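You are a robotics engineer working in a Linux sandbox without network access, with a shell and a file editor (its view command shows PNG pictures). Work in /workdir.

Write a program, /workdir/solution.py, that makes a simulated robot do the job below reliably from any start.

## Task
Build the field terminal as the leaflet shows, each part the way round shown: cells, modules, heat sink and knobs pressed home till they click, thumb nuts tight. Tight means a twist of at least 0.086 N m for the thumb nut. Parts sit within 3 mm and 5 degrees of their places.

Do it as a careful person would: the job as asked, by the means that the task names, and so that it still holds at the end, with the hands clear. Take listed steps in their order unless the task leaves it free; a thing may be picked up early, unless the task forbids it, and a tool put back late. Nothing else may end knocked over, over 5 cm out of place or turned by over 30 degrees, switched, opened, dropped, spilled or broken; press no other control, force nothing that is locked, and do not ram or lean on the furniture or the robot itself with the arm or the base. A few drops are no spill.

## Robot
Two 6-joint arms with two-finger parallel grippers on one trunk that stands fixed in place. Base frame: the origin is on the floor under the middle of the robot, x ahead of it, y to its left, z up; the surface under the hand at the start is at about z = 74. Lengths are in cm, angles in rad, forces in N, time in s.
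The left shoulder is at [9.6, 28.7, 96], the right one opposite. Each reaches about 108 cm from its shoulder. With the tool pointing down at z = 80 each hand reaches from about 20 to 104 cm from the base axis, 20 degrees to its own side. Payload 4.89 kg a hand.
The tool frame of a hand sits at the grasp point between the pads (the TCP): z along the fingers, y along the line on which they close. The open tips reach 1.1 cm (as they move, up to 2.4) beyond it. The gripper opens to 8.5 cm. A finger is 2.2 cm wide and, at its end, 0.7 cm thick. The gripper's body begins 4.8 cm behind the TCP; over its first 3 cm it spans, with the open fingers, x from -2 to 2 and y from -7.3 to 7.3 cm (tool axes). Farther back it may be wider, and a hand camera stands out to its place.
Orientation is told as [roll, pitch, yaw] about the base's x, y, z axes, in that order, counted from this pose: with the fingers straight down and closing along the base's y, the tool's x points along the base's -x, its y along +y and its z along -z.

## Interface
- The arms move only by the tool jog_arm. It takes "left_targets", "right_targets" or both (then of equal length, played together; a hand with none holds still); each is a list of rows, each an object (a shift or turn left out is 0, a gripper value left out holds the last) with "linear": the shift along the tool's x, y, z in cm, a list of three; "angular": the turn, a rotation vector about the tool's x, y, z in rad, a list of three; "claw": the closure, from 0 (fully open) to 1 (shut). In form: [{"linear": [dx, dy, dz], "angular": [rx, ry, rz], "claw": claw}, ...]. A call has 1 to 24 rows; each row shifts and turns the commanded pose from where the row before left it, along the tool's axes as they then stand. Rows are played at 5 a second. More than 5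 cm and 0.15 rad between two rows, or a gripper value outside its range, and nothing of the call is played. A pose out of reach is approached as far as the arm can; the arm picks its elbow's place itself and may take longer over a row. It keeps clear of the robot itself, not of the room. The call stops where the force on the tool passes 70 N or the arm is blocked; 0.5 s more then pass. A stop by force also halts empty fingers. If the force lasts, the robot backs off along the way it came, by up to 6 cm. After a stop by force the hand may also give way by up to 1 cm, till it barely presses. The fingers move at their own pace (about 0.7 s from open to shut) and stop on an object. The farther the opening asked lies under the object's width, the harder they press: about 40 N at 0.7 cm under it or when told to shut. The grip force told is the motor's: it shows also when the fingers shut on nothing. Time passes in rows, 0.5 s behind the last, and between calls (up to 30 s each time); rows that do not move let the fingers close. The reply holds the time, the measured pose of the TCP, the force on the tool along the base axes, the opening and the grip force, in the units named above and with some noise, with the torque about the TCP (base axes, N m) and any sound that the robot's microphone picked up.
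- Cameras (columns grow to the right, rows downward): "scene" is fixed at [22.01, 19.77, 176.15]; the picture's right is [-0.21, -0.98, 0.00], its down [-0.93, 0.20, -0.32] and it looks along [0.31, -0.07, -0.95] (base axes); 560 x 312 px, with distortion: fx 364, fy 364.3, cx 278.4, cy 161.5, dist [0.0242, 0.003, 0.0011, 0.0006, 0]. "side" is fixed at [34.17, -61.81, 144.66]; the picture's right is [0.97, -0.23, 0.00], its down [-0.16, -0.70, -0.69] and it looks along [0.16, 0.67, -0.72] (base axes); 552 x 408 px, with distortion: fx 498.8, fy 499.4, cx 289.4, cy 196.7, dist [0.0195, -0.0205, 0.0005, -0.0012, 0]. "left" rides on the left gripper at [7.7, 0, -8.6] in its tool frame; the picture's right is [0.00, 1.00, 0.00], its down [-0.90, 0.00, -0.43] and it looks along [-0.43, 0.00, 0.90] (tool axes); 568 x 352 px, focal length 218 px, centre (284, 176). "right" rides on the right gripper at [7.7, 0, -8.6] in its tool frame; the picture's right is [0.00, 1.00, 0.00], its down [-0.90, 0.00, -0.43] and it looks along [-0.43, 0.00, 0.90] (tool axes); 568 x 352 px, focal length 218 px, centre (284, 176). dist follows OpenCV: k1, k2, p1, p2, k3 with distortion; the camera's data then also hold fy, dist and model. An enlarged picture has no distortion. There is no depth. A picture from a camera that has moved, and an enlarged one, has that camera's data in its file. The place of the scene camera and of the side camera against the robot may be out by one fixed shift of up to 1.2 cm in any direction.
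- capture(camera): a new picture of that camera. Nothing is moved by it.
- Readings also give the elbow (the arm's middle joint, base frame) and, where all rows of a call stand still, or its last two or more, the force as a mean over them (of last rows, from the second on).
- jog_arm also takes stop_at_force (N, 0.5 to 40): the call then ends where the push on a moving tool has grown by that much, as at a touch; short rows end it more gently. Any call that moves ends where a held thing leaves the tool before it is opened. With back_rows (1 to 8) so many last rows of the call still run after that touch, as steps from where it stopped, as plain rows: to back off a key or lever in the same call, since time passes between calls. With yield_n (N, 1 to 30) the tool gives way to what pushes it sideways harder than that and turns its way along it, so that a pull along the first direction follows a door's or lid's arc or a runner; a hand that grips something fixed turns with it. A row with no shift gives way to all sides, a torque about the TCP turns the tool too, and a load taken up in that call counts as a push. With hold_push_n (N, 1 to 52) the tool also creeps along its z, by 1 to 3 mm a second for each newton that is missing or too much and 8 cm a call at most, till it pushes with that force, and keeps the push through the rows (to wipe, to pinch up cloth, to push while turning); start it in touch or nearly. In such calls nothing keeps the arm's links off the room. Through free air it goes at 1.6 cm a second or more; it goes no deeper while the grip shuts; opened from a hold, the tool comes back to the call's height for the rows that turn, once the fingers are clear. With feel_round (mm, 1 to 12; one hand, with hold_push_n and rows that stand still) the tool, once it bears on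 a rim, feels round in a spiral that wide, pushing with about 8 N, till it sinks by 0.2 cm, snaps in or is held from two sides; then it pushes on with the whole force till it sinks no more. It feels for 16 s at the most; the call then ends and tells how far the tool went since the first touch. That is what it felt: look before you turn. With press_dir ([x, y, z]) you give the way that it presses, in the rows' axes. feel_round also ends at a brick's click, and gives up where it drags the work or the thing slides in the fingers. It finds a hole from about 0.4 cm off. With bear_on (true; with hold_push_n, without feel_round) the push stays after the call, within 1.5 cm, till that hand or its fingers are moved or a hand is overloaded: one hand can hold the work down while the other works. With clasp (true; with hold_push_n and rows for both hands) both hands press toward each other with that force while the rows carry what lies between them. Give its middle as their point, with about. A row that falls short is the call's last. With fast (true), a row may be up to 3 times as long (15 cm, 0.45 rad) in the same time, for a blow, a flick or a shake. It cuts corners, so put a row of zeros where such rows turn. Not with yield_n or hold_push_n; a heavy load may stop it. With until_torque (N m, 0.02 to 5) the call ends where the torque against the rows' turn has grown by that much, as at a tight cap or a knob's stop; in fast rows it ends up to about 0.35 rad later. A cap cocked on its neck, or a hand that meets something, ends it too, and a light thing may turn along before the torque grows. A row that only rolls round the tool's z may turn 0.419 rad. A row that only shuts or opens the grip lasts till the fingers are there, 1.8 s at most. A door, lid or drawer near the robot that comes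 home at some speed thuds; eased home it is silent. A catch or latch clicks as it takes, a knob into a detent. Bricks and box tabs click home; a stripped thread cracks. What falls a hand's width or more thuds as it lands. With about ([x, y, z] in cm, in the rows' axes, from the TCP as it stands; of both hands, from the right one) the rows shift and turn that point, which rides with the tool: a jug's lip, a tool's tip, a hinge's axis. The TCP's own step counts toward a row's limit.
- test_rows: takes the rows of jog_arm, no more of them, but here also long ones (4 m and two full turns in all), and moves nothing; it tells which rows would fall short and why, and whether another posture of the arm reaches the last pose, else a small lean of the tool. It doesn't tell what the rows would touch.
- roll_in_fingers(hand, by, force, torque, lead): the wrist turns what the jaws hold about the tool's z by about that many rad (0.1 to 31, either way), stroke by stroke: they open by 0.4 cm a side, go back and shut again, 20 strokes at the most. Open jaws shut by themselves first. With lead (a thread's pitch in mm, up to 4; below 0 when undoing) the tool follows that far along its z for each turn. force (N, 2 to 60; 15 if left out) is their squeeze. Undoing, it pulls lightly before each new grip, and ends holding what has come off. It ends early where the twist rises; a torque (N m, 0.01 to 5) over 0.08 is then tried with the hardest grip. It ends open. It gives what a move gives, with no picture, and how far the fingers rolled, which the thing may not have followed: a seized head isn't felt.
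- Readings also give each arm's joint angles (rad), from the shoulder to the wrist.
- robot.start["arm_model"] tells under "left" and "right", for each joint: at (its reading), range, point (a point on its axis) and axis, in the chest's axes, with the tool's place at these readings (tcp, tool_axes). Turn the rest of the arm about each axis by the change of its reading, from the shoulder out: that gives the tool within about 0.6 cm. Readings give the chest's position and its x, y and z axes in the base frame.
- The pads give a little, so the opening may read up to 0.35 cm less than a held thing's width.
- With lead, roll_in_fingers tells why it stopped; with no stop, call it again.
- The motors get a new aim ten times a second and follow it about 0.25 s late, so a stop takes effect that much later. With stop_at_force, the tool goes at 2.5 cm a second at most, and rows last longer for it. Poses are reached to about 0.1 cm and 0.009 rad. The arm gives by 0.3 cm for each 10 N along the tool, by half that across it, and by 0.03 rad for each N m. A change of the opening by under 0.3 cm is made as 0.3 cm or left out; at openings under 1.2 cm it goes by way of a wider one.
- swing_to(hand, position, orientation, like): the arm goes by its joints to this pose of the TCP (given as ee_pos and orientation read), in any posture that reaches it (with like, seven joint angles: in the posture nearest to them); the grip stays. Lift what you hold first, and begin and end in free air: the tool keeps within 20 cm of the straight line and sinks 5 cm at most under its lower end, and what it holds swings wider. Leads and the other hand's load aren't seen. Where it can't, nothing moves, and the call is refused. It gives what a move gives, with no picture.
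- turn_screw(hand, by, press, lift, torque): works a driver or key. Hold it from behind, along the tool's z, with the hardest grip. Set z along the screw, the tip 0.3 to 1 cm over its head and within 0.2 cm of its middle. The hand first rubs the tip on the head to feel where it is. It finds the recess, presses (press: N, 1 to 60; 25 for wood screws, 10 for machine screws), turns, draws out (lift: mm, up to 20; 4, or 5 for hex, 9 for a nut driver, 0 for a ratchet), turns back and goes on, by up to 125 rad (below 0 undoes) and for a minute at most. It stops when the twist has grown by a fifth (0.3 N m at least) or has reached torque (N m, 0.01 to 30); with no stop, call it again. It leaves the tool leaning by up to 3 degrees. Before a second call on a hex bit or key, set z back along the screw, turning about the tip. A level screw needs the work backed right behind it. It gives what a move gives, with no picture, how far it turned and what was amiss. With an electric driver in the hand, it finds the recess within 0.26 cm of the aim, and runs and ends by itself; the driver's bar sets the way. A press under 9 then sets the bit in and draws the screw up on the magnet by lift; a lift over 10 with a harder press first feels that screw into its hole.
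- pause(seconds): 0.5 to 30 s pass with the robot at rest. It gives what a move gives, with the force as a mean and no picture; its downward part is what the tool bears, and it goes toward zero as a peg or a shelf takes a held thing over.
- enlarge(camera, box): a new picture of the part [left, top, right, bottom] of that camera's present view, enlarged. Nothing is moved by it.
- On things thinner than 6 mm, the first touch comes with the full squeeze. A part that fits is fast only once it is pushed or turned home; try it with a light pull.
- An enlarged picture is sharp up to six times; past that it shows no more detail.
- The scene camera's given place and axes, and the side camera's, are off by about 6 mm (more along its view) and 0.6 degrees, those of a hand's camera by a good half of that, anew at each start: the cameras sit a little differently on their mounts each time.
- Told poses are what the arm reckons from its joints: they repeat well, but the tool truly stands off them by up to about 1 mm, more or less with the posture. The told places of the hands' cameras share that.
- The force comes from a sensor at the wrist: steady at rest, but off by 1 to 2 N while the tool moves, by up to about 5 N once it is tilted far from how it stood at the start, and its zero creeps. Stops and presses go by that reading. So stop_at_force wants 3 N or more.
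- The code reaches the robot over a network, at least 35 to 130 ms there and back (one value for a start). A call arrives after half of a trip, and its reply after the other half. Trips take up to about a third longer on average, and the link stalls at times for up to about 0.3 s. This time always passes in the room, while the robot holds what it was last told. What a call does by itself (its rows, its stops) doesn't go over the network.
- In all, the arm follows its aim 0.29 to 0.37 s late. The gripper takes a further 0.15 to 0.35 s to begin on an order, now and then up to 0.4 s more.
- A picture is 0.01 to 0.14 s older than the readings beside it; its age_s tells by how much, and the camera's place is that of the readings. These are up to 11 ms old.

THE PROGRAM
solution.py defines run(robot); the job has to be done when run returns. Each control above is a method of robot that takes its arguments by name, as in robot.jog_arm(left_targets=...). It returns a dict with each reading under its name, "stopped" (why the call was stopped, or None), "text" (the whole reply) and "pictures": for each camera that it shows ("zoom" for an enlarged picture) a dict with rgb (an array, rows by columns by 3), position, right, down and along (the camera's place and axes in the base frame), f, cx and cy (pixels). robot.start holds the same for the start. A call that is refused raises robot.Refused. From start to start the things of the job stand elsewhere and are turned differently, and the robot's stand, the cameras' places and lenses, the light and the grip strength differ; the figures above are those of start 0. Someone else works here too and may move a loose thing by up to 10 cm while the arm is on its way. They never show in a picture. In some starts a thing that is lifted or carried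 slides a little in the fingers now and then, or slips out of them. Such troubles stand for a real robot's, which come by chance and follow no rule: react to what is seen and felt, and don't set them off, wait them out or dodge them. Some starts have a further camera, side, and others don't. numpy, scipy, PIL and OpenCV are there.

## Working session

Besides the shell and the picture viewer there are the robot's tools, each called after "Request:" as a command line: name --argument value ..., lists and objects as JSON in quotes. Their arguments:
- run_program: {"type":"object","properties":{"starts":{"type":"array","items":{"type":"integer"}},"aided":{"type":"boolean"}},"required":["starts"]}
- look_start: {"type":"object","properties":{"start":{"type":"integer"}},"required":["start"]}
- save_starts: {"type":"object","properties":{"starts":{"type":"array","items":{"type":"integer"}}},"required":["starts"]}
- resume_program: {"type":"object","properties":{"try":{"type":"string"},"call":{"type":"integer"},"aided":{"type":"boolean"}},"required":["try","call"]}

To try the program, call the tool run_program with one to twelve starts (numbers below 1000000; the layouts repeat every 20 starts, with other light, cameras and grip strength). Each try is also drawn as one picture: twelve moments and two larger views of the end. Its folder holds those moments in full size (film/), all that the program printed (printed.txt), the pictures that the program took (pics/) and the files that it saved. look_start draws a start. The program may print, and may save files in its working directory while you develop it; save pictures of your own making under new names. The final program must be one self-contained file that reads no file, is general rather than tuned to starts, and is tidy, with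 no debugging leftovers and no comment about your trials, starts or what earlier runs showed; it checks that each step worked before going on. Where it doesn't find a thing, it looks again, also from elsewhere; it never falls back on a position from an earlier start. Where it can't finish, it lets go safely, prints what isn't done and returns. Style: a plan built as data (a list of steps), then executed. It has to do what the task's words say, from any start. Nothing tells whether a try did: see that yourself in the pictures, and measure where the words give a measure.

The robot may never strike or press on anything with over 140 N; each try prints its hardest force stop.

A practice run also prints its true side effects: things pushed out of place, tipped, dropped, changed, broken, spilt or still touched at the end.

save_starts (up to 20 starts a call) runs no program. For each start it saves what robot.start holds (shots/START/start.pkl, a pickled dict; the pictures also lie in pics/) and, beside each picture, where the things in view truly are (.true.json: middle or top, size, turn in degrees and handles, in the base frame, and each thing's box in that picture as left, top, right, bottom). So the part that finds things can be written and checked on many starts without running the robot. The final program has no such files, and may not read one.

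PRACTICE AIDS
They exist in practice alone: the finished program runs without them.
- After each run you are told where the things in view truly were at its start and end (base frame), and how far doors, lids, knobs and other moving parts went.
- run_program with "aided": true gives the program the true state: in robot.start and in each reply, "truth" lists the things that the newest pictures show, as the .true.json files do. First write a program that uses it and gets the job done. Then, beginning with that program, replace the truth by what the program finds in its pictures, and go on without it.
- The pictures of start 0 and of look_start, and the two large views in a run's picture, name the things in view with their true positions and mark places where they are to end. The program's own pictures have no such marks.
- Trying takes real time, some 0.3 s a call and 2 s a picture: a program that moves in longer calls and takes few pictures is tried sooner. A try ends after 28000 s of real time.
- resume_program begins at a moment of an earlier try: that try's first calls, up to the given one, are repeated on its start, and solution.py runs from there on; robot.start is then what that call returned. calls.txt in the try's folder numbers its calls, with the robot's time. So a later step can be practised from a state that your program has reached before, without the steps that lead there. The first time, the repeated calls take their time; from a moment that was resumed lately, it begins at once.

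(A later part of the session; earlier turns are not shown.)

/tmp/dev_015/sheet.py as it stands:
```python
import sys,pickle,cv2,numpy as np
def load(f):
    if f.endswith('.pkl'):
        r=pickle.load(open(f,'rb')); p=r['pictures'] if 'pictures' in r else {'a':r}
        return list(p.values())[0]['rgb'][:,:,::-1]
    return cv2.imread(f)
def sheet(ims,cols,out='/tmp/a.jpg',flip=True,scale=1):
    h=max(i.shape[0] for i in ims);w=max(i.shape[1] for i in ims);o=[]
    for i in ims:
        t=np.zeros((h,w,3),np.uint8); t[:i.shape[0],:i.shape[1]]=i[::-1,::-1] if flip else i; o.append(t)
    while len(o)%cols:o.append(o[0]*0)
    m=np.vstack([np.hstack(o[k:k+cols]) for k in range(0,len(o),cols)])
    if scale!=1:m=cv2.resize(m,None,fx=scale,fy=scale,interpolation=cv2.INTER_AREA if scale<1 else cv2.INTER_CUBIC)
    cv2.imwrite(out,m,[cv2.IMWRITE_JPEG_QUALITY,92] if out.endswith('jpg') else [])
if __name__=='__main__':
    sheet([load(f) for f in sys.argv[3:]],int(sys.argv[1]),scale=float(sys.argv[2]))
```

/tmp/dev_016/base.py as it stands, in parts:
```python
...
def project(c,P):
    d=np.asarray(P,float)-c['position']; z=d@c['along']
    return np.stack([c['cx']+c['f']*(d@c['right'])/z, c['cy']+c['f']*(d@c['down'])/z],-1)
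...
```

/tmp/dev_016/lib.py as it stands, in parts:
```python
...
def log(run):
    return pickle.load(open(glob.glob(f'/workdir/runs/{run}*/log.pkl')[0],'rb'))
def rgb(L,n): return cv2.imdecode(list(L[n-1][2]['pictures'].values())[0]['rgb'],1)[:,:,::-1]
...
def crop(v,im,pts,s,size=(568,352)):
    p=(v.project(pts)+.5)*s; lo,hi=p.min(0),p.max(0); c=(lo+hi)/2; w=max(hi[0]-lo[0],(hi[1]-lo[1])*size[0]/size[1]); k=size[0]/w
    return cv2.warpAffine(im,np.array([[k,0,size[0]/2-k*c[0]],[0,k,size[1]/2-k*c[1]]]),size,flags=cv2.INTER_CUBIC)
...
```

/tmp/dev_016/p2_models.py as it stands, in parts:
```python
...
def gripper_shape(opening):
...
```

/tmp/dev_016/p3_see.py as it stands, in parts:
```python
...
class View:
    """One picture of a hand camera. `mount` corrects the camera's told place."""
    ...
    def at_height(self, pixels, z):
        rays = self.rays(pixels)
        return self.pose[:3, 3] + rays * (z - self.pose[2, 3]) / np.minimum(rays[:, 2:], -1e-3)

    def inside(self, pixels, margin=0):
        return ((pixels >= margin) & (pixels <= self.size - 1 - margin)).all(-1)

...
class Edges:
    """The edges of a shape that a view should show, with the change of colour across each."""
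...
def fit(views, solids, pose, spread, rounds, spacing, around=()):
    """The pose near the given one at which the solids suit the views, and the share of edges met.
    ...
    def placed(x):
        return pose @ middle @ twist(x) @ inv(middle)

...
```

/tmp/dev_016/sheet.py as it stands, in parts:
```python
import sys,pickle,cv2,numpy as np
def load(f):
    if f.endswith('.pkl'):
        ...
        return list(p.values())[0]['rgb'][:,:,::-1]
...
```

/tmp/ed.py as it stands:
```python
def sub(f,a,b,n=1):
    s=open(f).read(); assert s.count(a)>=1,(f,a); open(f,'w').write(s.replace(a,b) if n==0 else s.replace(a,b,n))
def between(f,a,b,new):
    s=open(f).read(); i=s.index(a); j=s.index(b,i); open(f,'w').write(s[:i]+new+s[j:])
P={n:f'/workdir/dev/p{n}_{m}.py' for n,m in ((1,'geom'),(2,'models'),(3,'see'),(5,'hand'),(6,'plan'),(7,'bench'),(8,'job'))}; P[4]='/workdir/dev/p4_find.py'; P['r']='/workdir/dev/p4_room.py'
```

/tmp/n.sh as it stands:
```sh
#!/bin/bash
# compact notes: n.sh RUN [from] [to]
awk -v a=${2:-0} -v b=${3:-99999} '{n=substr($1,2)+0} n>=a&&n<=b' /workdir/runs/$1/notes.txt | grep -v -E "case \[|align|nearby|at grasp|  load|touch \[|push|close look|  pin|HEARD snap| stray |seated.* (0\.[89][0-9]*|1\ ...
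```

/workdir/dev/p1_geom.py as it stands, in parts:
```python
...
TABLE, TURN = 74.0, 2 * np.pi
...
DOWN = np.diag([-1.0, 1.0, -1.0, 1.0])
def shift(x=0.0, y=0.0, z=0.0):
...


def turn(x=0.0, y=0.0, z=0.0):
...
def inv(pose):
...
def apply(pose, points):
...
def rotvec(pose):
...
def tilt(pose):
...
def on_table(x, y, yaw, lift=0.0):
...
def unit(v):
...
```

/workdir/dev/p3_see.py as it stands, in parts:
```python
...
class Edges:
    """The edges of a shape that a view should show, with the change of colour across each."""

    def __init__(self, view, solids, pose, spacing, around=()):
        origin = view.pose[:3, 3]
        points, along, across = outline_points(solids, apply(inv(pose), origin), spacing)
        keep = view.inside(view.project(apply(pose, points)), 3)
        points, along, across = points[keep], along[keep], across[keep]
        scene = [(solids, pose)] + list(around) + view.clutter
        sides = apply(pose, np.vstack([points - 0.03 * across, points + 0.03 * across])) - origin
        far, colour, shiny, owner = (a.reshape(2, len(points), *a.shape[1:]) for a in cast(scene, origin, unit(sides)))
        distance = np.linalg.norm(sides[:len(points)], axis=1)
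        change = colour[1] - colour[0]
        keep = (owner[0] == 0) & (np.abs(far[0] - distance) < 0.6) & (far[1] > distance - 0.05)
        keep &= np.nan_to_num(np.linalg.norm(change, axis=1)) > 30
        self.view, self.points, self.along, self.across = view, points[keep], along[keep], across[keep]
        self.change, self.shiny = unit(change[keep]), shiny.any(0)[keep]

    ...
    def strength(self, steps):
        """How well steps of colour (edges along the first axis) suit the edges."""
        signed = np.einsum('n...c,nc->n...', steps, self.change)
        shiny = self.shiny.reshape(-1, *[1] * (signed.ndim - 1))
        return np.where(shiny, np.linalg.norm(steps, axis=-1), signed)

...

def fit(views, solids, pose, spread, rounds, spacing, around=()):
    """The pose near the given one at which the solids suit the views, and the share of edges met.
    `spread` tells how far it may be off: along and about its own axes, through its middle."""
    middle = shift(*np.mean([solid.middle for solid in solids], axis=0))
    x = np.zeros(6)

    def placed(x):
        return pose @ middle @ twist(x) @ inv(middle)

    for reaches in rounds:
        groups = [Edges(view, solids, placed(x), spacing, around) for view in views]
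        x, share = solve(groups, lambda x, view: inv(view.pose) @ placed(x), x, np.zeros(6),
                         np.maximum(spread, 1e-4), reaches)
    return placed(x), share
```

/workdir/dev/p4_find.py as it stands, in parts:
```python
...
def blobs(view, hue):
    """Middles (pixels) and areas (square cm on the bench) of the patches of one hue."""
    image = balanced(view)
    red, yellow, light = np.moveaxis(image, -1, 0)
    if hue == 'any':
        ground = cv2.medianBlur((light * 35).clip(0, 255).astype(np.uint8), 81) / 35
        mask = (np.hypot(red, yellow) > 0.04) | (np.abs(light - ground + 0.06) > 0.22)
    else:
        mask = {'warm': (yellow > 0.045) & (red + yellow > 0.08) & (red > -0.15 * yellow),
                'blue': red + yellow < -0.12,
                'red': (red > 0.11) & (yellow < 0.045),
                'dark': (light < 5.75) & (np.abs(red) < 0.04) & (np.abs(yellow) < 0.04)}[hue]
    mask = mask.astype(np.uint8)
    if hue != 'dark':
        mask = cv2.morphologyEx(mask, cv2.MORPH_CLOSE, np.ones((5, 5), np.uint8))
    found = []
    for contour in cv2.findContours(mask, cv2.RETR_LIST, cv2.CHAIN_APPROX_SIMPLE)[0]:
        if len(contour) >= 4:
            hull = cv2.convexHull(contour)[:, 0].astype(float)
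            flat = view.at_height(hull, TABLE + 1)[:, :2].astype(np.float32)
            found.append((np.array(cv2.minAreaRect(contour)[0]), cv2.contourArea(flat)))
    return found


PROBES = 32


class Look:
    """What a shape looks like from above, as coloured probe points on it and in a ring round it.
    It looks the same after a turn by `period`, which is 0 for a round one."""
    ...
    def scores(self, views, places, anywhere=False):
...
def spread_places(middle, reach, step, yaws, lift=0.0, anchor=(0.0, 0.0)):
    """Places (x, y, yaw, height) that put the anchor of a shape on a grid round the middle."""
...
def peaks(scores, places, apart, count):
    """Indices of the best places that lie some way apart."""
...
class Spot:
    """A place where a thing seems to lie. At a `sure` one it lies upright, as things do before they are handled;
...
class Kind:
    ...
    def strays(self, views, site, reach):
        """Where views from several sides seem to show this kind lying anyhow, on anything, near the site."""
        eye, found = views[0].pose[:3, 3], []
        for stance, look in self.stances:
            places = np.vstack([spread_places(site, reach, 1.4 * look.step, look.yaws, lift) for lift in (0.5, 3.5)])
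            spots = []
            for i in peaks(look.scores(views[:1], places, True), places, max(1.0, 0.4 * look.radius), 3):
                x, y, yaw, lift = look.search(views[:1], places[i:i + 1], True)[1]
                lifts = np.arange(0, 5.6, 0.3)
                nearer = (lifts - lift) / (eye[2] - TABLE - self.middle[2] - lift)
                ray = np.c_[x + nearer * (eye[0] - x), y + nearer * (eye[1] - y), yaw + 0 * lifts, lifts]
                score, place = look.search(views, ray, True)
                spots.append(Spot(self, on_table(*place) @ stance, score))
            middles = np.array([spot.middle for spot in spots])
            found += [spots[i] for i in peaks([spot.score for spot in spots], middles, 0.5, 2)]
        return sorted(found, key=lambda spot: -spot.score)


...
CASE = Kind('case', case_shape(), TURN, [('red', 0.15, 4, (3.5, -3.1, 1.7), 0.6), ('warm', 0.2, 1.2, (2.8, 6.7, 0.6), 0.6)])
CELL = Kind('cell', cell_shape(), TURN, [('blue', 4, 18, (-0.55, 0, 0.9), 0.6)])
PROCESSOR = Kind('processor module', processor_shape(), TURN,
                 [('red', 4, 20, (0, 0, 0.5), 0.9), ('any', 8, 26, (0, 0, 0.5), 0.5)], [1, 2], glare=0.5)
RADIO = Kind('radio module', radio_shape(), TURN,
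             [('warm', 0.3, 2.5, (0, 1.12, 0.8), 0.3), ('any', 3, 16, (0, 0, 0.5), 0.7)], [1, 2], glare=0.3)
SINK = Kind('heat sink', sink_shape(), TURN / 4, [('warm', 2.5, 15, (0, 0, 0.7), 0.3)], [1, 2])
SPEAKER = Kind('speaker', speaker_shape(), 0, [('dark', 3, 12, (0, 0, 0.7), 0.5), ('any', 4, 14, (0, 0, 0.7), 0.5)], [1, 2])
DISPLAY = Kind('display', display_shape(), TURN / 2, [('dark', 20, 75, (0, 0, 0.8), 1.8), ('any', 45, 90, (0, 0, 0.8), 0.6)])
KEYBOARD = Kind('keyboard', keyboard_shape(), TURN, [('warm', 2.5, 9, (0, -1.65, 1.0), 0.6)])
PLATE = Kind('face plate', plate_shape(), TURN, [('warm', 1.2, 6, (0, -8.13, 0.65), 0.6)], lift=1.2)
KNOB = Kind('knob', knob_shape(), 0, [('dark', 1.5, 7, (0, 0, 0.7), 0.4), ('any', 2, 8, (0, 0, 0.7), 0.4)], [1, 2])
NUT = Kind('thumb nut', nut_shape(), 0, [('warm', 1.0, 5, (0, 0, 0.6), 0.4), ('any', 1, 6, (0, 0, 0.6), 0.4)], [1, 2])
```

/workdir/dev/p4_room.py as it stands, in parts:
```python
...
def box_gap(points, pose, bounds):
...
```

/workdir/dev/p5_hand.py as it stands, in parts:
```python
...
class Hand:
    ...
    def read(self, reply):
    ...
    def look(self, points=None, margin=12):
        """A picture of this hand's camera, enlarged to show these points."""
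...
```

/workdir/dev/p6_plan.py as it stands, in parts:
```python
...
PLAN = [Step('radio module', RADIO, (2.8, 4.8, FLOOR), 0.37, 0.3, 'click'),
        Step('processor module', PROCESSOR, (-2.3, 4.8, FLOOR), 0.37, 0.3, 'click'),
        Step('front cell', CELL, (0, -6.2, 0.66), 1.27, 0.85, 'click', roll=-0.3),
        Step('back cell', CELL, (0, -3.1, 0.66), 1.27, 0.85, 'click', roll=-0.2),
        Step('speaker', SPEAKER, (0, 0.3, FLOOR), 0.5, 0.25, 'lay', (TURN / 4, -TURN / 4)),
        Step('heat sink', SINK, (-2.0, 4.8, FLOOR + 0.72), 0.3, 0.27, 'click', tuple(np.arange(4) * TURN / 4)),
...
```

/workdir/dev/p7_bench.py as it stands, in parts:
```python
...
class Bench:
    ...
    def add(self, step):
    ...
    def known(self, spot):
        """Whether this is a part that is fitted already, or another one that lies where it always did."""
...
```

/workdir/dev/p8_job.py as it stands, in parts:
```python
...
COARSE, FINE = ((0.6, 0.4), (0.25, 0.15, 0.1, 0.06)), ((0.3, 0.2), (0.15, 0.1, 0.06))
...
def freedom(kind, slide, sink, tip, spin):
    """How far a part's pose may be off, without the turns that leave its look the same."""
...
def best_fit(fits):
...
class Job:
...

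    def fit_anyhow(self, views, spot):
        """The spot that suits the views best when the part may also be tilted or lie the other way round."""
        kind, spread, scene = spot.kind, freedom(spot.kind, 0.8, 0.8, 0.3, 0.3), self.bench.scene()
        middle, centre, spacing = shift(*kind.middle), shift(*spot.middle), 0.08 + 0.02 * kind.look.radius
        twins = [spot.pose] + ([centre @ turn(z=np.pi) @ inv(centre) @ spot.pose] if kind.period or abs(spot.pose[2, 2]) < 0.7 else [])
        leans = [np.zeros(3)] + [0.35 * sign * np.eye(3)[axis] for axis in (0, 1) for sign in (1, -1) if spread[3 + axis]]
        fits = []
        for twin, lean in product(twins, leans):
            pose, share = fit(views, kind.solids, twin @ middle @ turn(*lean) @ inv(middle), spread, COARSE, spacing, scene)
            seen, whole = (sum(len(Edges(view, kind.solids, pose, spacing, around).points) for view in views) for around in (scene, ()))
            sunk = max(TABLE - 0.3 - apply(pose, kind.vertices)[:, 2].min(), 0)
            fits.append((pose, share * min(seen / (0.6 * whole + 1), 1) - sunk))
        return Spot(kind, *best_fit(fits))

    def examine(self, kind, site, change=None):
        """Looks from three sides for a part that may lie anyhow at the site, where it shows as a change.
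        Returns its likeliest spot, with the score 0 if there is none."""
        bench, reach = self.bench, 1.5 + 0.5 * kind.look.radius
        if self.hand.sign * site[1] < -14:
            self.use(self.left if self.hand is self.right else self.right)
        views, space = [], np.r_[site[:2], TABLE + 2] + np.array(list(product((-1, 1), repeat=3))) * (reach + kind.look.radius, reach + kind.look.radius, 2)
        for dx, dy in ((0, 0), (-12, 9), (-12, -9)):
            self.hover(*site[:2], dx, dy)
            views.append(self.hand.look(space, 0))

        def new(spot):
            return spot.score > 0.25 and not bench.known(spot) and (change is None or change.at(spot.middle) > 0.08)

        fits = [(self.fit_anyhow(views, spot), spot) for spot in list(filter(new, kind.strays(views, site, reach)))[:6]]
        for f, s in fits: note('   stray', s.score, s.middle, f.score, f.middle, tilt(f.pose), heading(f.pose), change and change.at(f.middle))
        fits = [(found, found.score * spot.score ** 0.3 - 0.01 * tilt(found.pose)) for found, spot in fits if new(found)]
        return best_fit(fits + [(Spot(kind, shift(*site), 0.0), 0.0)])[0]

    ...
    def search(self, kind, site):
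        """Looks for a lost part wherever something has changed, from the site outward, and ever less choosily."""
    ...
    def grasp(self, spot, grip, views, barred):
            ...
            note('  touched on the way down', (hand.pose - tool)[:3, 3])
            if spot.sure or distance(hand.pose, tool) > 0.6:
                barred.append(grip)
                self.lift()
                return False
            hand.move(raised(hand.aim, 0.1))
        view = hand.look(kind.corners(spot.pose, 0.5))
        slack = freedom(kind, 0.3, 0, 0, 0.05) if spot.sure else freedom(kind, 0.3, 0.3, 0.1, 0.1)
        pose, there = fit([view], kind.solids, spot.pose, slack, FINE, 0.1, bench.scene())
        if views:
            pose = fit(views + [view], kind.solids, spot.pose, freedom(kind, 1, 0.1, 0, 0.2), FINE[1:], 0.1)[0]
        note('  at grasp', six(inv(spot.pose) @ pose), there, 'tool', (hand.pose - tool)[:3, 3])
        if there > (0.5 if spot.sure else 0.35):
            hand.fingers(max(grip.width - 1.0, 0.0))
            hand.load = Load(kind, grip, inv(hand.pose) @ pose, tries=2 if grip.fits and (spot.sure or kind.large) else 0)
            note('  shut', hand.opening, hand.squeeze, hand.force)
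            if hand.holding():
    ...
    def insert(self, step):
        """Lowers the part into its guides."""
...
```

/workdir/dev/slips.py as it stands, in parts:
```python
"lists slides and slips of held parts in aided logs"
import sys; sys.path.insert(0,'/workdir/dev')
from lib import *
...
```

```bash
cd /workdir; cat > /tmp/x2.py <<'EOF'
import sys,time; sys.path.insert(0,'/workdir/dev')
from lib import *
for f in sorted(glob.glob('/workdir/dev/p[5-8]_*.py')): exec(compile(open(f).read(),f,'exec'))
note=lambda *a:None
def six(p): return np.r_[p[:3, 3], rotvec(p)]
s,L=log('010_start6'); del L
class R: start=s
D=pickle.load(open('/tmp/ex.pkl','rb'))
KEY={'radio module':'radio','processor module':'processor','cell':'cell','speaker':'speaker','heat sink':'sink','display':'display','keyboard':'keyboard','face plate':'plate','knob':'knob','thumb nut':'nut'}
rng=np.random.default_rng(0)
for run in sys.argv[1:]:
    d=D[run]; seen=set()
    for it in d['items']:
        step=next(s for s in PLAN if s.name==it['step']); kind=step.kind
        V=[]
        for k,side,pos,ori,w,p in it['views']:
            T=shift(*pos); T[:3,:3]=Rotation.from_euler('xyz',ori).as_matrix()@DOWN[:3,:3]
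            V.append(View({**p,'rgb':cv2.imdecode(p['rgb'],1)},d['mount'][side],[(gripper_shape(w),T)]))
        if V[0].f<500: continue
        ts=[t for t in it['truth'] if KEY[kind.name] in t['name'] and all(v.inside(v.project(np.array(t['centre'])),20) for v in V)]
        mid=V[0].at_height([V[0].size/2],TABLE+1)[0]
        j=Job(R); j.bench.case=d['case']
        for s_ in PLAN[:PLAN.index(step)]: j.bench.add(s_)
        ts=[t for t in ts if not j.bench.known(Spot(kind,shift(*(np.array(t['centre'])-kind.middle)),0))]
        t=min(ts,key=lambda t:np.linalg.norm(t['centre']-mid)) if ts else None
        site=np.array(t['centre'])+np.r_[rng.normal(0,.5,2),0] if t else mid
        key=(kind.name,bool(t),tuple(np.round(np.array(t['centre'] if t else mid)/2)),V[0].f>900)
        if key in seen: continue
        seen.add(key)
        Q=list(V); j.hover=lambda *a:None; j.use=lambda h:None; j.hand.look=lambda *a:Q.pop(0); t0=time.time()
        f=j.examine(kind,site)
        print(run[4:],it['n'],kind.name,int(V[0].f),'T' if t else 'none',t and (t['centre'],t['tilt']),'incase' if box_gap(site,d['case'],CASE.look.bounds)<.1 else '','->',round(f.score,2),(f.middle-(t['centre'] if t else 0)).round(1),round(np.degrees(tilt(f.pose))),f'{time.time()-t0:.0f}s',flush=True)
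EOF
(timeout 560 python3 /tmp/x2.py 016_start15 016_start6 > /tmp/o1.txt 2>&1 &) ; timeout 560 python3 /tmp/x2.py 016_start2 016_start3 > /tmp/o2.txt 2>&1; sleep 5; cat /tmp/o1.txt /tmp/o2.txt
```

```text
start15 175 cell 1146 T ([66.6, -4.3, 76.4], 21) incase -> 0.78 [ 0.2 -0.  -0.2] 18 1s
start15 253 cell 1158 T ([64.9, -3.7, 76.3], 18) incase -> 0.69 [ 0.1 -0.1 -0.1] 16 1s
start15 502 heat sink 531 T ([79.8, -14.9, 75.4], 0)  -> 0.73 [ 0.1 -0.1  0.1] 0 5s
start15 508 heat sink 1238 T ([79.8, -14.9, 75.4], 0)  -> 0.79 [ 0.1 -0.1  0. ] 0 4s
start15 781 thumb nut 560 T ([56.2, 12.3, 74.5], 0)  -> 0.75 [ 0.1 -0.  -0.2] 2 2s
start15 787 thumb nut 1301 T ([56.2, 12.3, 74.5], 0)  -> 0.83 [ 0.1 -0.1 -0. ] 7 2s
start15 848 thumb nut 560 T ([64.1, 7.4, 74.5], 0)  -> 0.69 [-0.1 -0.2  0.1] 8 2s
start15 854 thumb nut 1301 none None incase -> 1.0 [63.7 -4.3 78.2] 2 3s
start15 870 thumb nut 1301 none None incase -> 0.63 [63.6 -2.3 77.7] 91 3s
start15 886 thumb nut 1301 T ([64.1, 7.4, 74.5], 0)  -> 0.77 [-0.  -0.1  0. ] 7 2s
start6 188 cell 968 none None incase -> 0.33 [51.1 -0.6 76.2] 33 1s
start6 256 cell 1301 T ([40.9, -21.1, 74.9], 61)  -> 0.74 [ 0.1 -0.1  0.1] 5 1s
start6 301 speaker 529 T ([57.5, -0.9, 75.9], 90) incase -> 0.53 [-1.5 -0.1  0.2] 100 2s
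start6 307 speaker 1301 T ([57.5, -0.9, 75.9], 90) incase -> 0.59 [-0.9  2.4  2.1] 27 2s
start6 419 speaker 533 T ([42.1, 0.0, 74.6], 180)  -> 0.84 [ 0.1 -0.  -0.1] 176 1s
start6 425 speaker 1301 none None incase -> 0.47 [49.9  5.5 76.2] 19 2s
start6 441 speaker 1238 T ([42.1, 0.0, 74.6], 180)  -> 0.89 [-0.1 -0.  -0.1] 178 1s
start6 460 speaker 531 T ([40.3, 0.7, 75.3], 90)  -> 0.9 [ 0.  -0.1 -0. ] 90 2s
start6 466 speaker 1301 T ([40.3, 0.7, 75.3], 90)  -> 0.89 [ 0.  -0.1 -0.1] 90 2s
start6 526 heat sink 508 T ([63.3, 2.2, 75.9], 149) incase -> 0.68 [-0.  -0.1  0.1] 149 6s
start6 532 heat sink 1163 T ([63.3, 2.2, 75.9], 149) incase -> 0.7 [-0.  -0.1  0.1] 148 5s
start6 609 heat sink 505 T ([62.9, 2.2, 75.9], 140) incase -> 0.58 [-0.2 -0.  -0.3] 170 5s
start6 615 heat sink 1291 T ([62.9, 2.2, 75.9], 140) incase -> 0.55 [-0.1 -0.  -0.5] 172 5s
start6 664 heat sink 505 T ([40.0, 1.7, 74.6], 180)  -> 0.76 [-0.1 -0.   0. ] 175 3s
start6 670 heat sink 1238 T ([40.0, 1.7, 74.6], 180)  -> 0.81 [-0.  -0.   0.2] 173 4s
start6 708 heat sink 505 T ([39.1, 2.1, 75.3], 90)  -> 0.55 [-0.1 -0.  -0. ] 91 6s
start6 714 heat sink 1301 T ([39.1, 2.1, 75.3], 90)  -> 0.69 [-0.1 -0.1  0.1] 94 7s
start6 781 display 655 T ([58.5, -9.7, 74.4], 0)  -> 0.44 [ 2.8  1.7 -0.3] 0 1s
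start6 851 keyboard 634 T ([39.5, -9.6, 74.5], 0)  -> 0.71 [0.1 0.  0. ] 1 3s
start6 974 knob 552 T ([51.3, 13.4, 74.7], 0)  -> 0.97 [ 0.  -0.1 -0. ] 2 1s
start6 980 knob 1301 T ([51.3, 13.4, 74.7], 0)  -> 0.85 [-0.  -0.1 -0. ] 3 2s
start6 1049 thumb nut 552 T ([66.5, 18.1, 74.7], 90)  -> 0.89 [-0.  -0.1  0. ] 88 2s
start6 1055 thumb nut 1301 T ([66.5, 18.1, 74.7], 90)  -> 0.78 [-0.1 -0.1  0.1] 92 2s
start6 1110 thumb nut 555 T ([57.4, 20.4, 74.5], 0)  -> 0.83 [-0.1 -0.1  0.1] 6 2s
start6 1116 thumb nut 1301 T ([57.4, 20.4, 74.5], 0)  -> 0.87 [-0.  -0.1  0. ] 3 2s
start6 1157 thumb nut 552 T ([53.0, -12.8, 74.7], 90)  -> 0.83 [-0.1 -0.   0.1] 90 2s
start6 1163 thumb nut 1301 T ([53.0, -12.8, 74.7], 90)  -> 0.81 [-0.1 -0.   0.1] 90 2s
start2 101 radio module 505 T ([71.5, -17.0, 75.2], 101)  -> 0.9 [ 0.1 -0.  -0. ] 102 4s
start2 107 radio module 1010 none None  -> 0.41 [67.6 -4.1 79. ] 133 4s
start2 165 radio module 1106 none None incase -> 0.77 [65.9  2.9 75.8] 91 4s
start2 175 radio module 501 none None incase -> 0.75 [66.   2.5 75.4] 97 4s
start2 200 radio module 1200 none None  -> 0.51 [65.3 -3.9 75.1] 104 4s
start2 270 radio module 1215 none None incase -> 0.71 [64.5  3.  75.4] 103 4s
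start2 287 radio module 1251 none None incase -> 0.57 [63.7 12.7 75.7] 96 4s
start2 319 radio module 1158 none None incase -> 0.67 [63.2 12.5 75.4] 143 4s
start2 349 radio module 1137 none None incase -> 0.63 [63.5 13.  75.5] 85 4s
start2 398 radio module 1259 none None incase -> 0.56 [58.2 11.2 78.1] 100 4s
start2 611 speaker 533 none None incase -> 0.59 [69.4  3.7 76.6] 19 2s
start2 617 speaker 1304 none None incase -> 0.0 [71.2  6.3 75.6] 0 2s
start2 627 speaker 526 none None incase -> 0.62 [69.7  4.6 78. ] 24 2s
start2 633 speaker 1277 none None incase -> 0.39 [67.1 11.7 74.7] 13 2s
start2 642 speaker 525 none None incase -> 0.56 [64.2 11.8 76.4] 18 2s
start2 663 speaker 1137 none None incase -> 0.59 [58.9 11.9 76.9] 79 2s
start2 673 speaker 522 none None incase -> 0.52 [59.2 11.7 76.3] 16 2s
start2 679 speaker 1304 none None incase -> 0.42 [62.4 11.3 75.4] 79 2s
start2 688 speaker 523 none None incase -> 0.54 [63.8 11.2 75.4] 67 2s
start2 725 speaker 1301 none None incase -> 0.59 [63.6 11.7 76.1] 14 2s
start2 740 speaker 1158 none None incase -> 0.51 [58.4 11.7 75.8] 72 2s
start2 749 speaker 522 none None incase -> 0.51 [58.9 11.9 76.8] 23 2s
start2 766 speaker 525 none None incase -> 0.54 [58.7 11.3 75.1] 90 2s
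start2 796 speaker 525 none None incase -> 0.6 [63.2 11.7 75.9] 84 2s
start2 1064 keyboard 936 T ([59.1, -2.7, 77.1], 29)  -> 0.95 [ 0.  -0.  -0.1] 29 3s
start2 1183 knob 546 T ([69.7, 11.4, 78.2], 0) incase -> 0.32 [-2.  -2.   0.1] 86 2s
start2 1189 knob 1301 T ([69.7, 11.4, 78.2], 0) incase -> 0.0 [0.2 0.5 0.7] 0 2s
start2 1228 knob 548 T ([71.9, -4.5, 74.9], 88)  -> 0.97 [ 0.1 -0.1  0. ] 88 1s
start2 1234 knob 1301 T ([71.9, -4.5, 74.9], 88)  -> 0.93 [ 0.1 -0.1 -0.1] 88 2s
start2 1298 thumb nut 552 T ([68.4, 7.8, 78.0], 180) incase -> 0.93 [ 0.1 -0.1  0. ] 179 2s
start2 1304 thumb nut 1301 T ([68.4, 7.8, 78.0], 180) incase -> 0.89 [ 0.1 -0.1  0. ] 179 2s
start2 1323 thumb nut 552 T ([71.8, -4.0, 74.7], 90)  -> 0.85 [ 0.1 -0.1  0.1] 91 2s
start2 1329 thumb nut 1301 T ([71.8, -4.0, 74.7], 90)  -> 0.83 [ 0.1 -0.1  0. ] 91 2s
start2 1348 thumb nut 558 T ([72.0, -5.2, 74.5], 0)  -> 0.88 [ 0.  -0.1  0. ] 1 2s
start2 1354 thumb nut 1301 T ([72.0, -5.2, 74.5], 0)  -> 0.93 [ 0.  -0.1  0.1] 1 2s
start2 1395 thumb nut 553 T ([52.3, 16.0, 74.5], 0)  -> 0.81 [ 0.2 -0.1 -0.2] 6 2s
start2 1401 thumb nut 1301 T ([52.3, 16.0, 74.5], 0)  -> 0.9 [ 0.1 -0.1 -0.1] 2 2s
start2 1463 thumb nut 550 T ([71.9, 25.2, 74.5], 0)  -> 0.85 [ 0.1 -0.1  0. ] 1 2s
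start2 1469 thumb nut 1301 T ([71.9, 25.2, 74.5], 0)  -> 0.91 [ 0.1 -0.1  0.1] 1 2s
start3 160 cell 1077 T ([49.3, 12.9, 74.9], 6)  -> 0.97 [ 0.  -0.   0.1] 1 1s
start3 227 cell 1129 T ([69.3, -17.3, 74.9], 37)  -> 0.87 [ 0.1  0.2 -0. ] 0 1s
start3 261 speaker 607 T ([87.2, -21.9, 74.6], 0)  -> 0.99 [0.1 0.2 0.1] 3 2s
start3 267 speaker 1301 T ([87.2, -21.9, 74.6], 0)  -> 0.88 [0.1 0.2 0.1] 4 2s
start3 286 speaker 526 T ([67.4, -10.2, 74.6], 0)  -> 0.98 [0.1 0.2 0. ] 2 1s
start3 292 speaker 1096 none None incase -> 0.46 [54.   1.6 76.1] 77 2s
start3 301 speaker 525 none None incase -> 0.64 [52.2  0.7 76.9] 25 2s
start3 307 speaker 1301 none None incase -> 0.61 [56.6  1.4 77.1] 89 2s
start3 316 speaker 522 none None incase -> 0.57 [56.2  0.6 79.6] 30 2s
start3 352 speaker 1238 none None incase -> 0.44 [52.   0.9 76.3] 89 2s
start3 361 speaker 522 none None incase -> 0.59 [52.4  0.7 77. ] 19 1s
start3 367 speaker 1301 none None incase -> 0.34 [56.3  0.9 77.5] 146 2s
start3 399 speaker 1301 none None incase -> 0.5 [63.3  3.5 75.4] 18 1s
start3 414 speaker 1163 none None incase -> 0.34 [58.3  1.1 75.3] 49 2s
start3 425 speaker 523 none None incase -> 0.65 [55.7  0.2 78.1] 74 2s
start3 455 speaker 522 none None incase -> 0.59 [52.2  0.6 76.8] 34 2s
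start3 461 speaker 1301 none None incase -> 0.52 [59.8 -1.2 76.9] 111 2s
start3 521 speaker 1238 none None incase -> 0.34 [52.1  1.2 75.5] 78 2s
start3 531 speaker 525 none None incase -> 0.65 [50.7  7.2 75.7] 96 2s
start3 552 speaker 1301 none None incase -> 0.43 [58.1  3.5 76.2] 18 2s
start3 600 speaker 1301 none None incase -> 0.55 [57.8  5.  76.3] 68 2s
start3 615 speaker 1301 none None incase -> 0.47 [64.2  1.  76.5] 79 2s
start3 631 speaker 1180 none None incase -> 0.37 [53.1  0.6 75.4] 67 2s
start3 718 heat sink 1301 T ([64.6, 7.3, 76.2], 0) incase -> 0.73 [0.  0.1 0. ] 3 5s
start3 728 heat sink 501 T ([64.6, 7.3, 76.2], 0) incase -> 0.8 [-0.   0.  -0.6] 95 5s
start3 1068 display 765 T ([46.2, -4.9, 74.4], 0)  -> 0.98 [ 0.   0.1 -0.1] 0 1s
start3 1106 display 972 T ([42.9, -33.5, 74.4], 0)  -> 0.88 [0.1 0.1 0. ] 1 1s
start3 1129 display 666 T ([47.6, -20.9, 75.0], 6)  -> 0.98 [ 0.1  0.1 -0.1] 7 1s
start3 1228 keyboard 936 T ([56.7, -3.7, 76.8], 24)  -> 0.62 [-0.1 -0.7 -0.4] 24 3s
start3 1268 keyboard 972 T ([43.5, -33.5, 75.3], 0)  -> 0.9 [ 0.1  0.1 -0. ] 0 3s
start3 1513 knob 552 T ([69.0, 7.5, 74.7], 0)  -> 0.98 [ 0.1  0.  -0.2] 178 2s
start3 1519 knob 1301 T ([69.0, 7.5, 74.7], 0)  -> 0.97 [ 0.1  0.  -0.2] 179 1s
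start3 1737 knob 1301 none None incase -> 0.48 [59.9  2.8 79.3] 165 1s
start3 1782 knob 1238 none None incase -> 0.46 [60.4  2.  78.4] 124 2s
start3 1797 knob 1301 none None incase -> 0.0 [52.5  0.8 75.7] 0 2s
start3 1806 knob 548 none None incase -> 0.26 [52.3  0.8 77.5] 21 2s
start3 1812 knob 1301 none None incase -> 0.54 [56.5  1.3 78.3] 85 2s
start3 1821 knob 543 none None incase -> 0.47 [57.2  2.2 78.9] 11 2s
start3 1827 knob 1301 none None incase -> 0.0 [54.3  6.6 75.7] 0 2s
start3 1836 knob 544 none None incase -> 0.0 [53.7  6.9 75.7] 0 2s
start3 1842 knob 1301 none None incase -> 0.45 [55.3 10.7 78.1] 140 2s
start3 1851 knob 548 none None incase -> 0.42 [56.  11.3 77.9] 170 2s
start3 1873 knob 1301 none None incase -> 0.0 [54.7  1.3 75.7] 0 2s
start3 1903 knob 1301 none None incase -> 0.0 [51.3  9.9 75.7] 0 2s
start3 1913 knob 548 T ([44.0, 24.3, 74.7], 0)  -> 1.0 [ 0.1 -0.  -0. ] 2 1s
start3 1919 knob 1301 none None incase -> 0.0 [52.9 11.2 75.7] 0 2s
start3 1934 knob 1301 none None incase -> 0.45 [56.9 10.1 81. ] 25 2s
start3 1943 knob 544 none None incase -> 0.37 [58.6 10.6 79. ] 173 2s
start3 1965 knob 1301 none None incase -> 0.49 [57.3  9.8 79.9] 30 2s
start3 1999 knob 544 T ([49.8, 18.6, 74.7], 0)  -> 1.0 [ 0. -0. -0.] 0 1s
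start3 2005 knob 1301 T ([49.8, 18.6, 74.7], 0)  -> 0.96 [ 0.  -0.  -0.1] 0 1s
start3 2041 thumb nut 558 T ([73.8, 28.3, 74.5], 0)  -> 0.0 [-0.3 -0.3  0.5] 0 1s
start3 2050 thumb nut 548 T ([62.3, 47.7, 74.5], 0)  -> 0.0 [-0.8  0.4  0.5] 0 1s
start3 2089 thumb nut 552 T ([48.5, 37.8, 74.5], 0)  -> 0.78 [ 0.1 -0.  -0. ] 1 1s
start3 2095 thumb nut 1301 T ([48.5, 37.8, 74.5], 0)  -> 0.88 [ 0.  -0.  -0.1] 0 1s
start3 2182 thumb nut 552 T ([50.5, 11.7, 79.2], 0)  -> 0.8 [-0.   0.1  0.1] 13 2s
start3 2188 thumb nut 1301 T ([66.8, 2.0, 79.2], 0)  -> 0.9 [ 0.  -0.   0.1] 1 2s
start3 2194 thumb nut 550 none None  -> 0.54 [52.8 28.3 76.1] 84 2s
start3 2281 thumb nut 552 T ([67.0, 2.0, 79.2], 0)  -> 0.92 [ 0.1 -0.1  0. ] 2 2s
start3 2287 thumb nut 1301 T ([67.0, 2.0, 79.2], 0)  -> 0.89 [ 0.1 -0.1  0.1] 4 2s
start3 2472 thumb nut 552 none None incase -> 0.0 [64.   4.9 75.5] 0 1s
start3 2478 thumb nut 1301 none None incase -> 0.55 [67.2  1.8 79.5] 124 2s
start3 2604 thumb nut 550 T ([66.8, 1.8, 79.2], 0)  -> 0.87 [ 0.  -0.1  0.1] 2 2s
```

```bash
cd /workdir; cat > /tmp/x3.py <<'EOF'
import sys,time; sys.path.insert(0,'/workdir/dev')
from lib import *
D=pickle.load(open('/tmp/ex.pkl','rb'))
rows=[]
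for run,n,c,r in (('016_start6',307,(57.5,-.9,75.9),3),('016_start6',781,(58.5,-9.7,74.4),9),('016_start2',1189,(69.7,11.4,78.2),3),('016_start6',615,(62.9,2.2,75.9),3)):
    d=D[run]; it=next(i for i in d['items'] if i['n']==n); ims=[]
    for k,side,pos,ori,w,p in it['views']:
        v=View({**p,'rgb':cv2.imdecode(p['rgb'],1)},d['mount'][side],[])
        ims.append(crop(v,v.rgb[:,:,::-1].copy(),np.array(c)+np.array([(r,r,0),(-r,-r,0),(r,-r,0),(-r,r,0)]),1,(420,280)))
    rows.append(np.hstack(ims))
cv2.imwrite('/tmp/a.jpg',np.vstack(rows),[1,88])
EOF
python3 /tmp/x3.py
```

```text
(no output)
```

View /tmp/a.jpg

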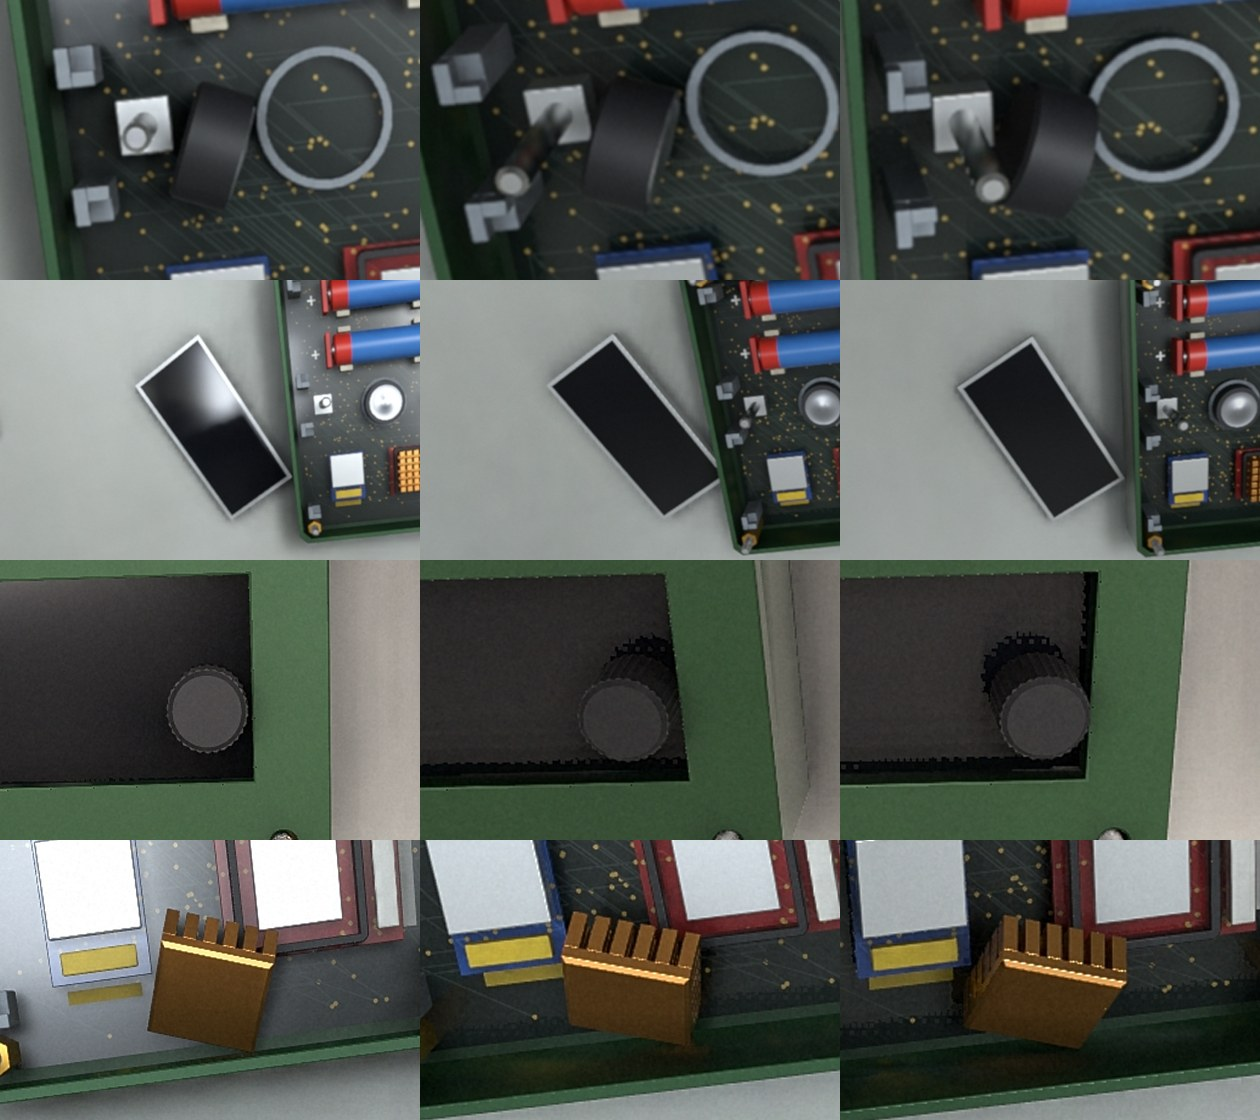

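```bash
cd /workdir; cat > /tmp/e3.py <<'EOF'
exec(open('/tmp/ed.py').read())
sub(P[3],'''    """The edges of a shape that a view should show, with the change of colour across each."""

    def __init__(self, view, solids, pose, spacing, around=()):''','''    """The edges of a shape that a view should show, with the change of colour across each.
    With `faint`, its outline against things of much the same colour is among them."""

    def __init__(self, view, solids, pose, spacing, around=(), faint=False):''')
sub(P[3],'''        keep &= np.nan_to_num(np.linalg.norm(change, axis=1)) > 30
''','''        contrast = np.linalg.norm(change, axis=1)
        unsigned = faint & (contrast <= 30) & (owner[1] != 0)
        keep &= (contrast > 30) | unsigned
''')
sub(P[3],"self.change, self.shiny = unit(change[keep]), shiny.any(0)[keep]","self.change, self.unsigned = unit(change[keep]), (shiny.any(0) | unsigned)[keep]")
sub(P[3],'''        shiny = self.shiny.reshape(-1, *[1] * (signed.ndim - 1))
        return np.where(shiny, np.linalg.norm(steps, axis=-1), signed)''','''        return np.where(self.unsigned[:, None], np.linalg.norm(steps, axis=-1), signed)''')
sub(P[3],"np.einsum('n...c,nc->n...', steps, self.change)","np.einsum('nkc,nc->nk', steps, self.change)")
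sub(P[3],"def fit(views, solids, pose, spread, rounds, spacing, around=()):","def fit(views, solids, pose, spread, rounds, spacing, around=(), faint=False):")
sub(P[3],"Edges(view, solids, placed(x), spacing, around) for","Edges(view, solids, placed(x), spacing, around, faint) for")
between(P[4],"        eye, found = views[0].pose[:3, 3], []","            middles = np.array(","""        found = []
        for stance, look in self.stances:
            places = np.vstack([spread_places(site, reach, 1.4 * look.step, look.yaws, lift) for lift in (0.5, 3.5)])
            spots = []
            for view in views:
                eye = view.pose[:3, 3]
                for i in peaks(look.scores([view], places, True), places, max(1.0, 0.4 * look.radius), 2):
                    x, y, yaw, lift = look.search([view], places[i:i + 1], True)[1]
                    lifts = np.arange(0, 5.6, 0.3)
                    nearer = (lifts - lift) / (eye[2] - TABLE - self.middle[2] - lift)
                    ray = np.c_[x + nearer * (eye[0] - x), y + nearer * (eye[1] - y), yaw + 0 * lifts, lifts]
                    score, place = look.search(views, ray, True)
                    spots.append(Spot(self, on_table(*place) @ stance, score))
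""")
between(P[8],"    def fit_anyhow(self","    def examine(self","""    def fit_anyhow(self, views, spot):
        \"\"\"The spot that suits the views best when the part may also be tilted or lie the other way round.\"\"\"
        kind, spread, scene = spot.kind, freedom(spot.kind, 0.8, 0.8, 0.3, 0.3), self.bench.scene()
        middle, centre, spacing = shift(*kind.middle), shift(*spot.middle), 0.08 + 0.02 * kind.look.radius

        def fitted(guess):
            pose, share = fit(views, kind.solids, guess, spread, COARSE, spacing, scene, faint=True)
            seen, whole = (sum(len(Edges(view, kind.solids, pose, spacing, around, True).points) for view in views)
                           for around in (scene, ()))
            sunk = max(TABLE - 0.3 - apply(pose, kind.vertices)[:, 2].min(), 0)
            return pose, share * min(seen / (0.6 * whole + 1), 1) - sunk

        best = fitted(spot.pose)
        if kind.period or abs(spot.pose[2, 2]) < 0.7:
            best = best_fit([best, fitted(centre @ turn(z=np.pi) @ inv(centre) @ spot.pose)])
        leans = [sign * np.eye(3)[axis] for axis in (0, 1) for sign in (1, -1) if spread[3 + axis]]
        for size in (0.5, 0.25):
            best = best_fit([best] + [fitted(best[0] @ middle @ turn(*size * lean) @ inv(middle)) for lean in leans])
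        return Spot(kind, *best)

""")
sub(P[8],"pose, there = fit([view], kind.solids, spot.pose, slack, FINE, 0.1, bench.scene())","pose, there = fit([view], kind.solids, spot.pose, slack, FINE, 0.1, bench.scene(), faint=not spot.sure)")
EOF
python3 /tmp/e3.py; grep -n "strength(" dev/p*.py
cat > /tmp/r2.sh <<'EOF'
(timeout 560 python3 /tmp/x2.py 016_start15 016_start6 > /tmp/o1.txt 2>&1; timeout 560 python3 /tmp/x2.py 016_start2 > /tmp/o3.txt 2>&1 ) & timeout 560 python3 /tmp/x2.py 016_start3 > /tmp/o2.txt 2>&1; wait
cat /tmp/o[123].txt | python3 -c "
import sys,re,numpy as np
F=[];good=[]
for l in sys.stdin:
    if '->' not in l: print(l,end=''); continue
    a,b=l.split('->'); sc=float(b.split()[0])
    if ' none ' in a: F.append(sc); continue
    e=np.linalg.norm([float(x) for x in re.search(r'\[(.*?)\]',b).group(1).split()]); tt=float(re.search(r'\], (\d+)\)',a).group(1)); ft=float(b.split(']')[1].split()[0])
    if e>.35 or (abs(tt-ft)>12 and 'cell' not in a) or sc<.64: print(l,end='')
    else: good.append(sc)
print(len(good),np.percentile(good,[10,50]),'false',len(F),np.sort(F)[::-1][:25])"
EOF
bash /tmp/r2.sh
```

```text
dev/p3_see.py:95:    def strength(self, steps):
dev/p3_see.py:110:        strength = self.strength(steps)
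start15 502 heat sink 531 T ([79.8, -14.9, 75.4], 0)  -> 0.62 [ 0.4 -0.1 -0.2] 143 6s
start15 787 thumb nut 1301 T ([56.2, 12.3, 74.5], 0)  -> 0.82 [ 0.  -0.2  0.1] 13 4s
start6 301 speaker 529 T ([57.5, -0.9, 75.9], 90) incase -> 0.68 [-0.7  0.2 -0.5] 96 4s
start6 609 heat sink 505 T ([62.9, 2.2, 75.9], 140) incase -> 0.7 [-1.2  0.  -0.3] 95 8s
start6 664 heat sink 505 T ([40.0, 1.7, 74.6], 180)  -> 0.75 [-0.  -0.   0.1] 164 7s
start3 728 heat sink 501 T ([64.6, 7.3, 76.2], 0) incase -> 0.79 [-0.  -0.5 -0.7] 99 6s
start3 1519 knob 1301 T ([69.0, 7.5, 74.7], 0)  -> 0.97 [ 0.1  0.  -0.2] 178 3s
start3 2041 thumb nut 558 T ([73.8, 28.3, 74.5], 0)  -> 0.0 [-0.4 -0.3  0.5] 0 2s
start3 2050 thumb nut 548 T ([62.3, 47.7, 74.5], 0)  -> 0.0 [-0.  -0.7  0.5] 0 2s
start2 1298 thumb nut 552 T ([68.4, 7.8, 78.0], 180) incase -> 0.9 [ 0.1 -0.1 -0.2] 2 4s
65 [0.718 0.88 ] false 64 [0.99 0.88 0.77 0.7  0.7  0.69 0.68 0.68 0.68 0.67 0.66 0.65 0.65 0.65
 0.65 0.65 0.64 0.64 0.64 0.64 0.64 0.64 0.63 0.63 0.62]
```

```bash
cd /workdir; bash /tmp/n.sh 016_start2 1170 1345 | cut -c1-150 | grep -v "stray\|closer\| case " | head -60; cat /tmp/v.py
```

```text
[1173] shut 1.75 32.9 [-0.3 1.1 0.7]
[1177] DROPPED [66.1 12.63 83.51] -0.0
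[1177] TROUBLE dropped on purpose
[1177] ===== knob 2
[1189] grasp ('left', 0.0, 1, -0.85, -0.2)
[1192] touched on the way down [0.21 0.18 0.66]
[1205] grasp ('left', 3.14, -1, 0.85, 0.3)
[1210] shut 1.75 31.4 [-0.7 1.6 5.2]
[1215] put down [72.02 -4.01 74.82] 0.02 -0.69
[1217] grasp ('left', 0.26, 0, 0, 3.7)
[1234] grasp ('right', 0.0, 1, -0.85, 3.0)
[1240] shut 1.75 29.5 [ 0.7 -0.1 -0.5]
[1246] put down [72.02 -5. 74.67] 0.01 0.72
[1248] grasp ('right', 2.36, 0, 0, 4.6)
[1252] grasp ('right', 1.57, 0, 0, 4.8)
[1260] shut 1.75 30.5 [ 0.4 -0.4 -0.3]
[1278] ===== thumb nut 1
[1279] grasp ('left', 1.31, 0, 0, 4.0)
[1288] shut 1.49 28.5 [-0.1 0.2 0.9]
[1292] DROPPED [70.55 7.79 84.57] 0.4
[1292] TROUBLE dropped on purpose
[1304] grasp ('left', 6.02, 2, 0.85, 0.6)
[1309] shut 1.49 26.4 [-0.5 0.3 1.4]
[1315] put down [71.61 -4.45 75.47] 1.45 -0.87
[1329] grasp ('right', 3.14, -1, 0.25, 1.7)
[1335] shut 1.49 29.9 [-0.1 -0.3 -0.6]
[1340] put down [71.96 -5.29 75.23] 0.39 -0.87
import sys; sys.path.insert(0,'/workdir/dev')
from lib import *
run=sys.argv[1]; s,L=log(run); ims=[]
for n in map(int,sys.argv[2:]):
    if not L[n-1][2]['pictures']: print(n,'no pic',L[n-1][0]); continue
    im=rgb(L,n).copy(); cv2.putText(im,str(n),(5,20),0,.7,(0,0,255),2); ims.append(im)
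sheet(ims,3 if len(ims)>4 else 2,flip=False)
```

```bash
cd /workdir; python3 - <<'EOF'
import pickle
s,L=pickle.load(open('/workdir/runs/016_start2/log.pkl','rb'))
print([n for n in list(range(1195,1262))+list(range(1300,1345)) if L[n-1][2]['pictures']])
EOF
```

```text
[1195, 1197, 1199, 1201, 1203, 1205, 1209, 1211, 1220, 1221, 1222, 1224, 1226, 1228, 1230, 1232, 1234, 1239, 1241, 1251, 1252, 1254, 1255, 1259, 1261, 1300, 1302, 1304, 1308, 1310, 1319, 1321, 1323, 1325, 1327, 1329, 1334, 1336, 1344]
```

```bash
cd /workdir; python3 /tmp/v.py 016_start2 1209 1239 1259 1308 1334 1287
```

```text
(no output)
```

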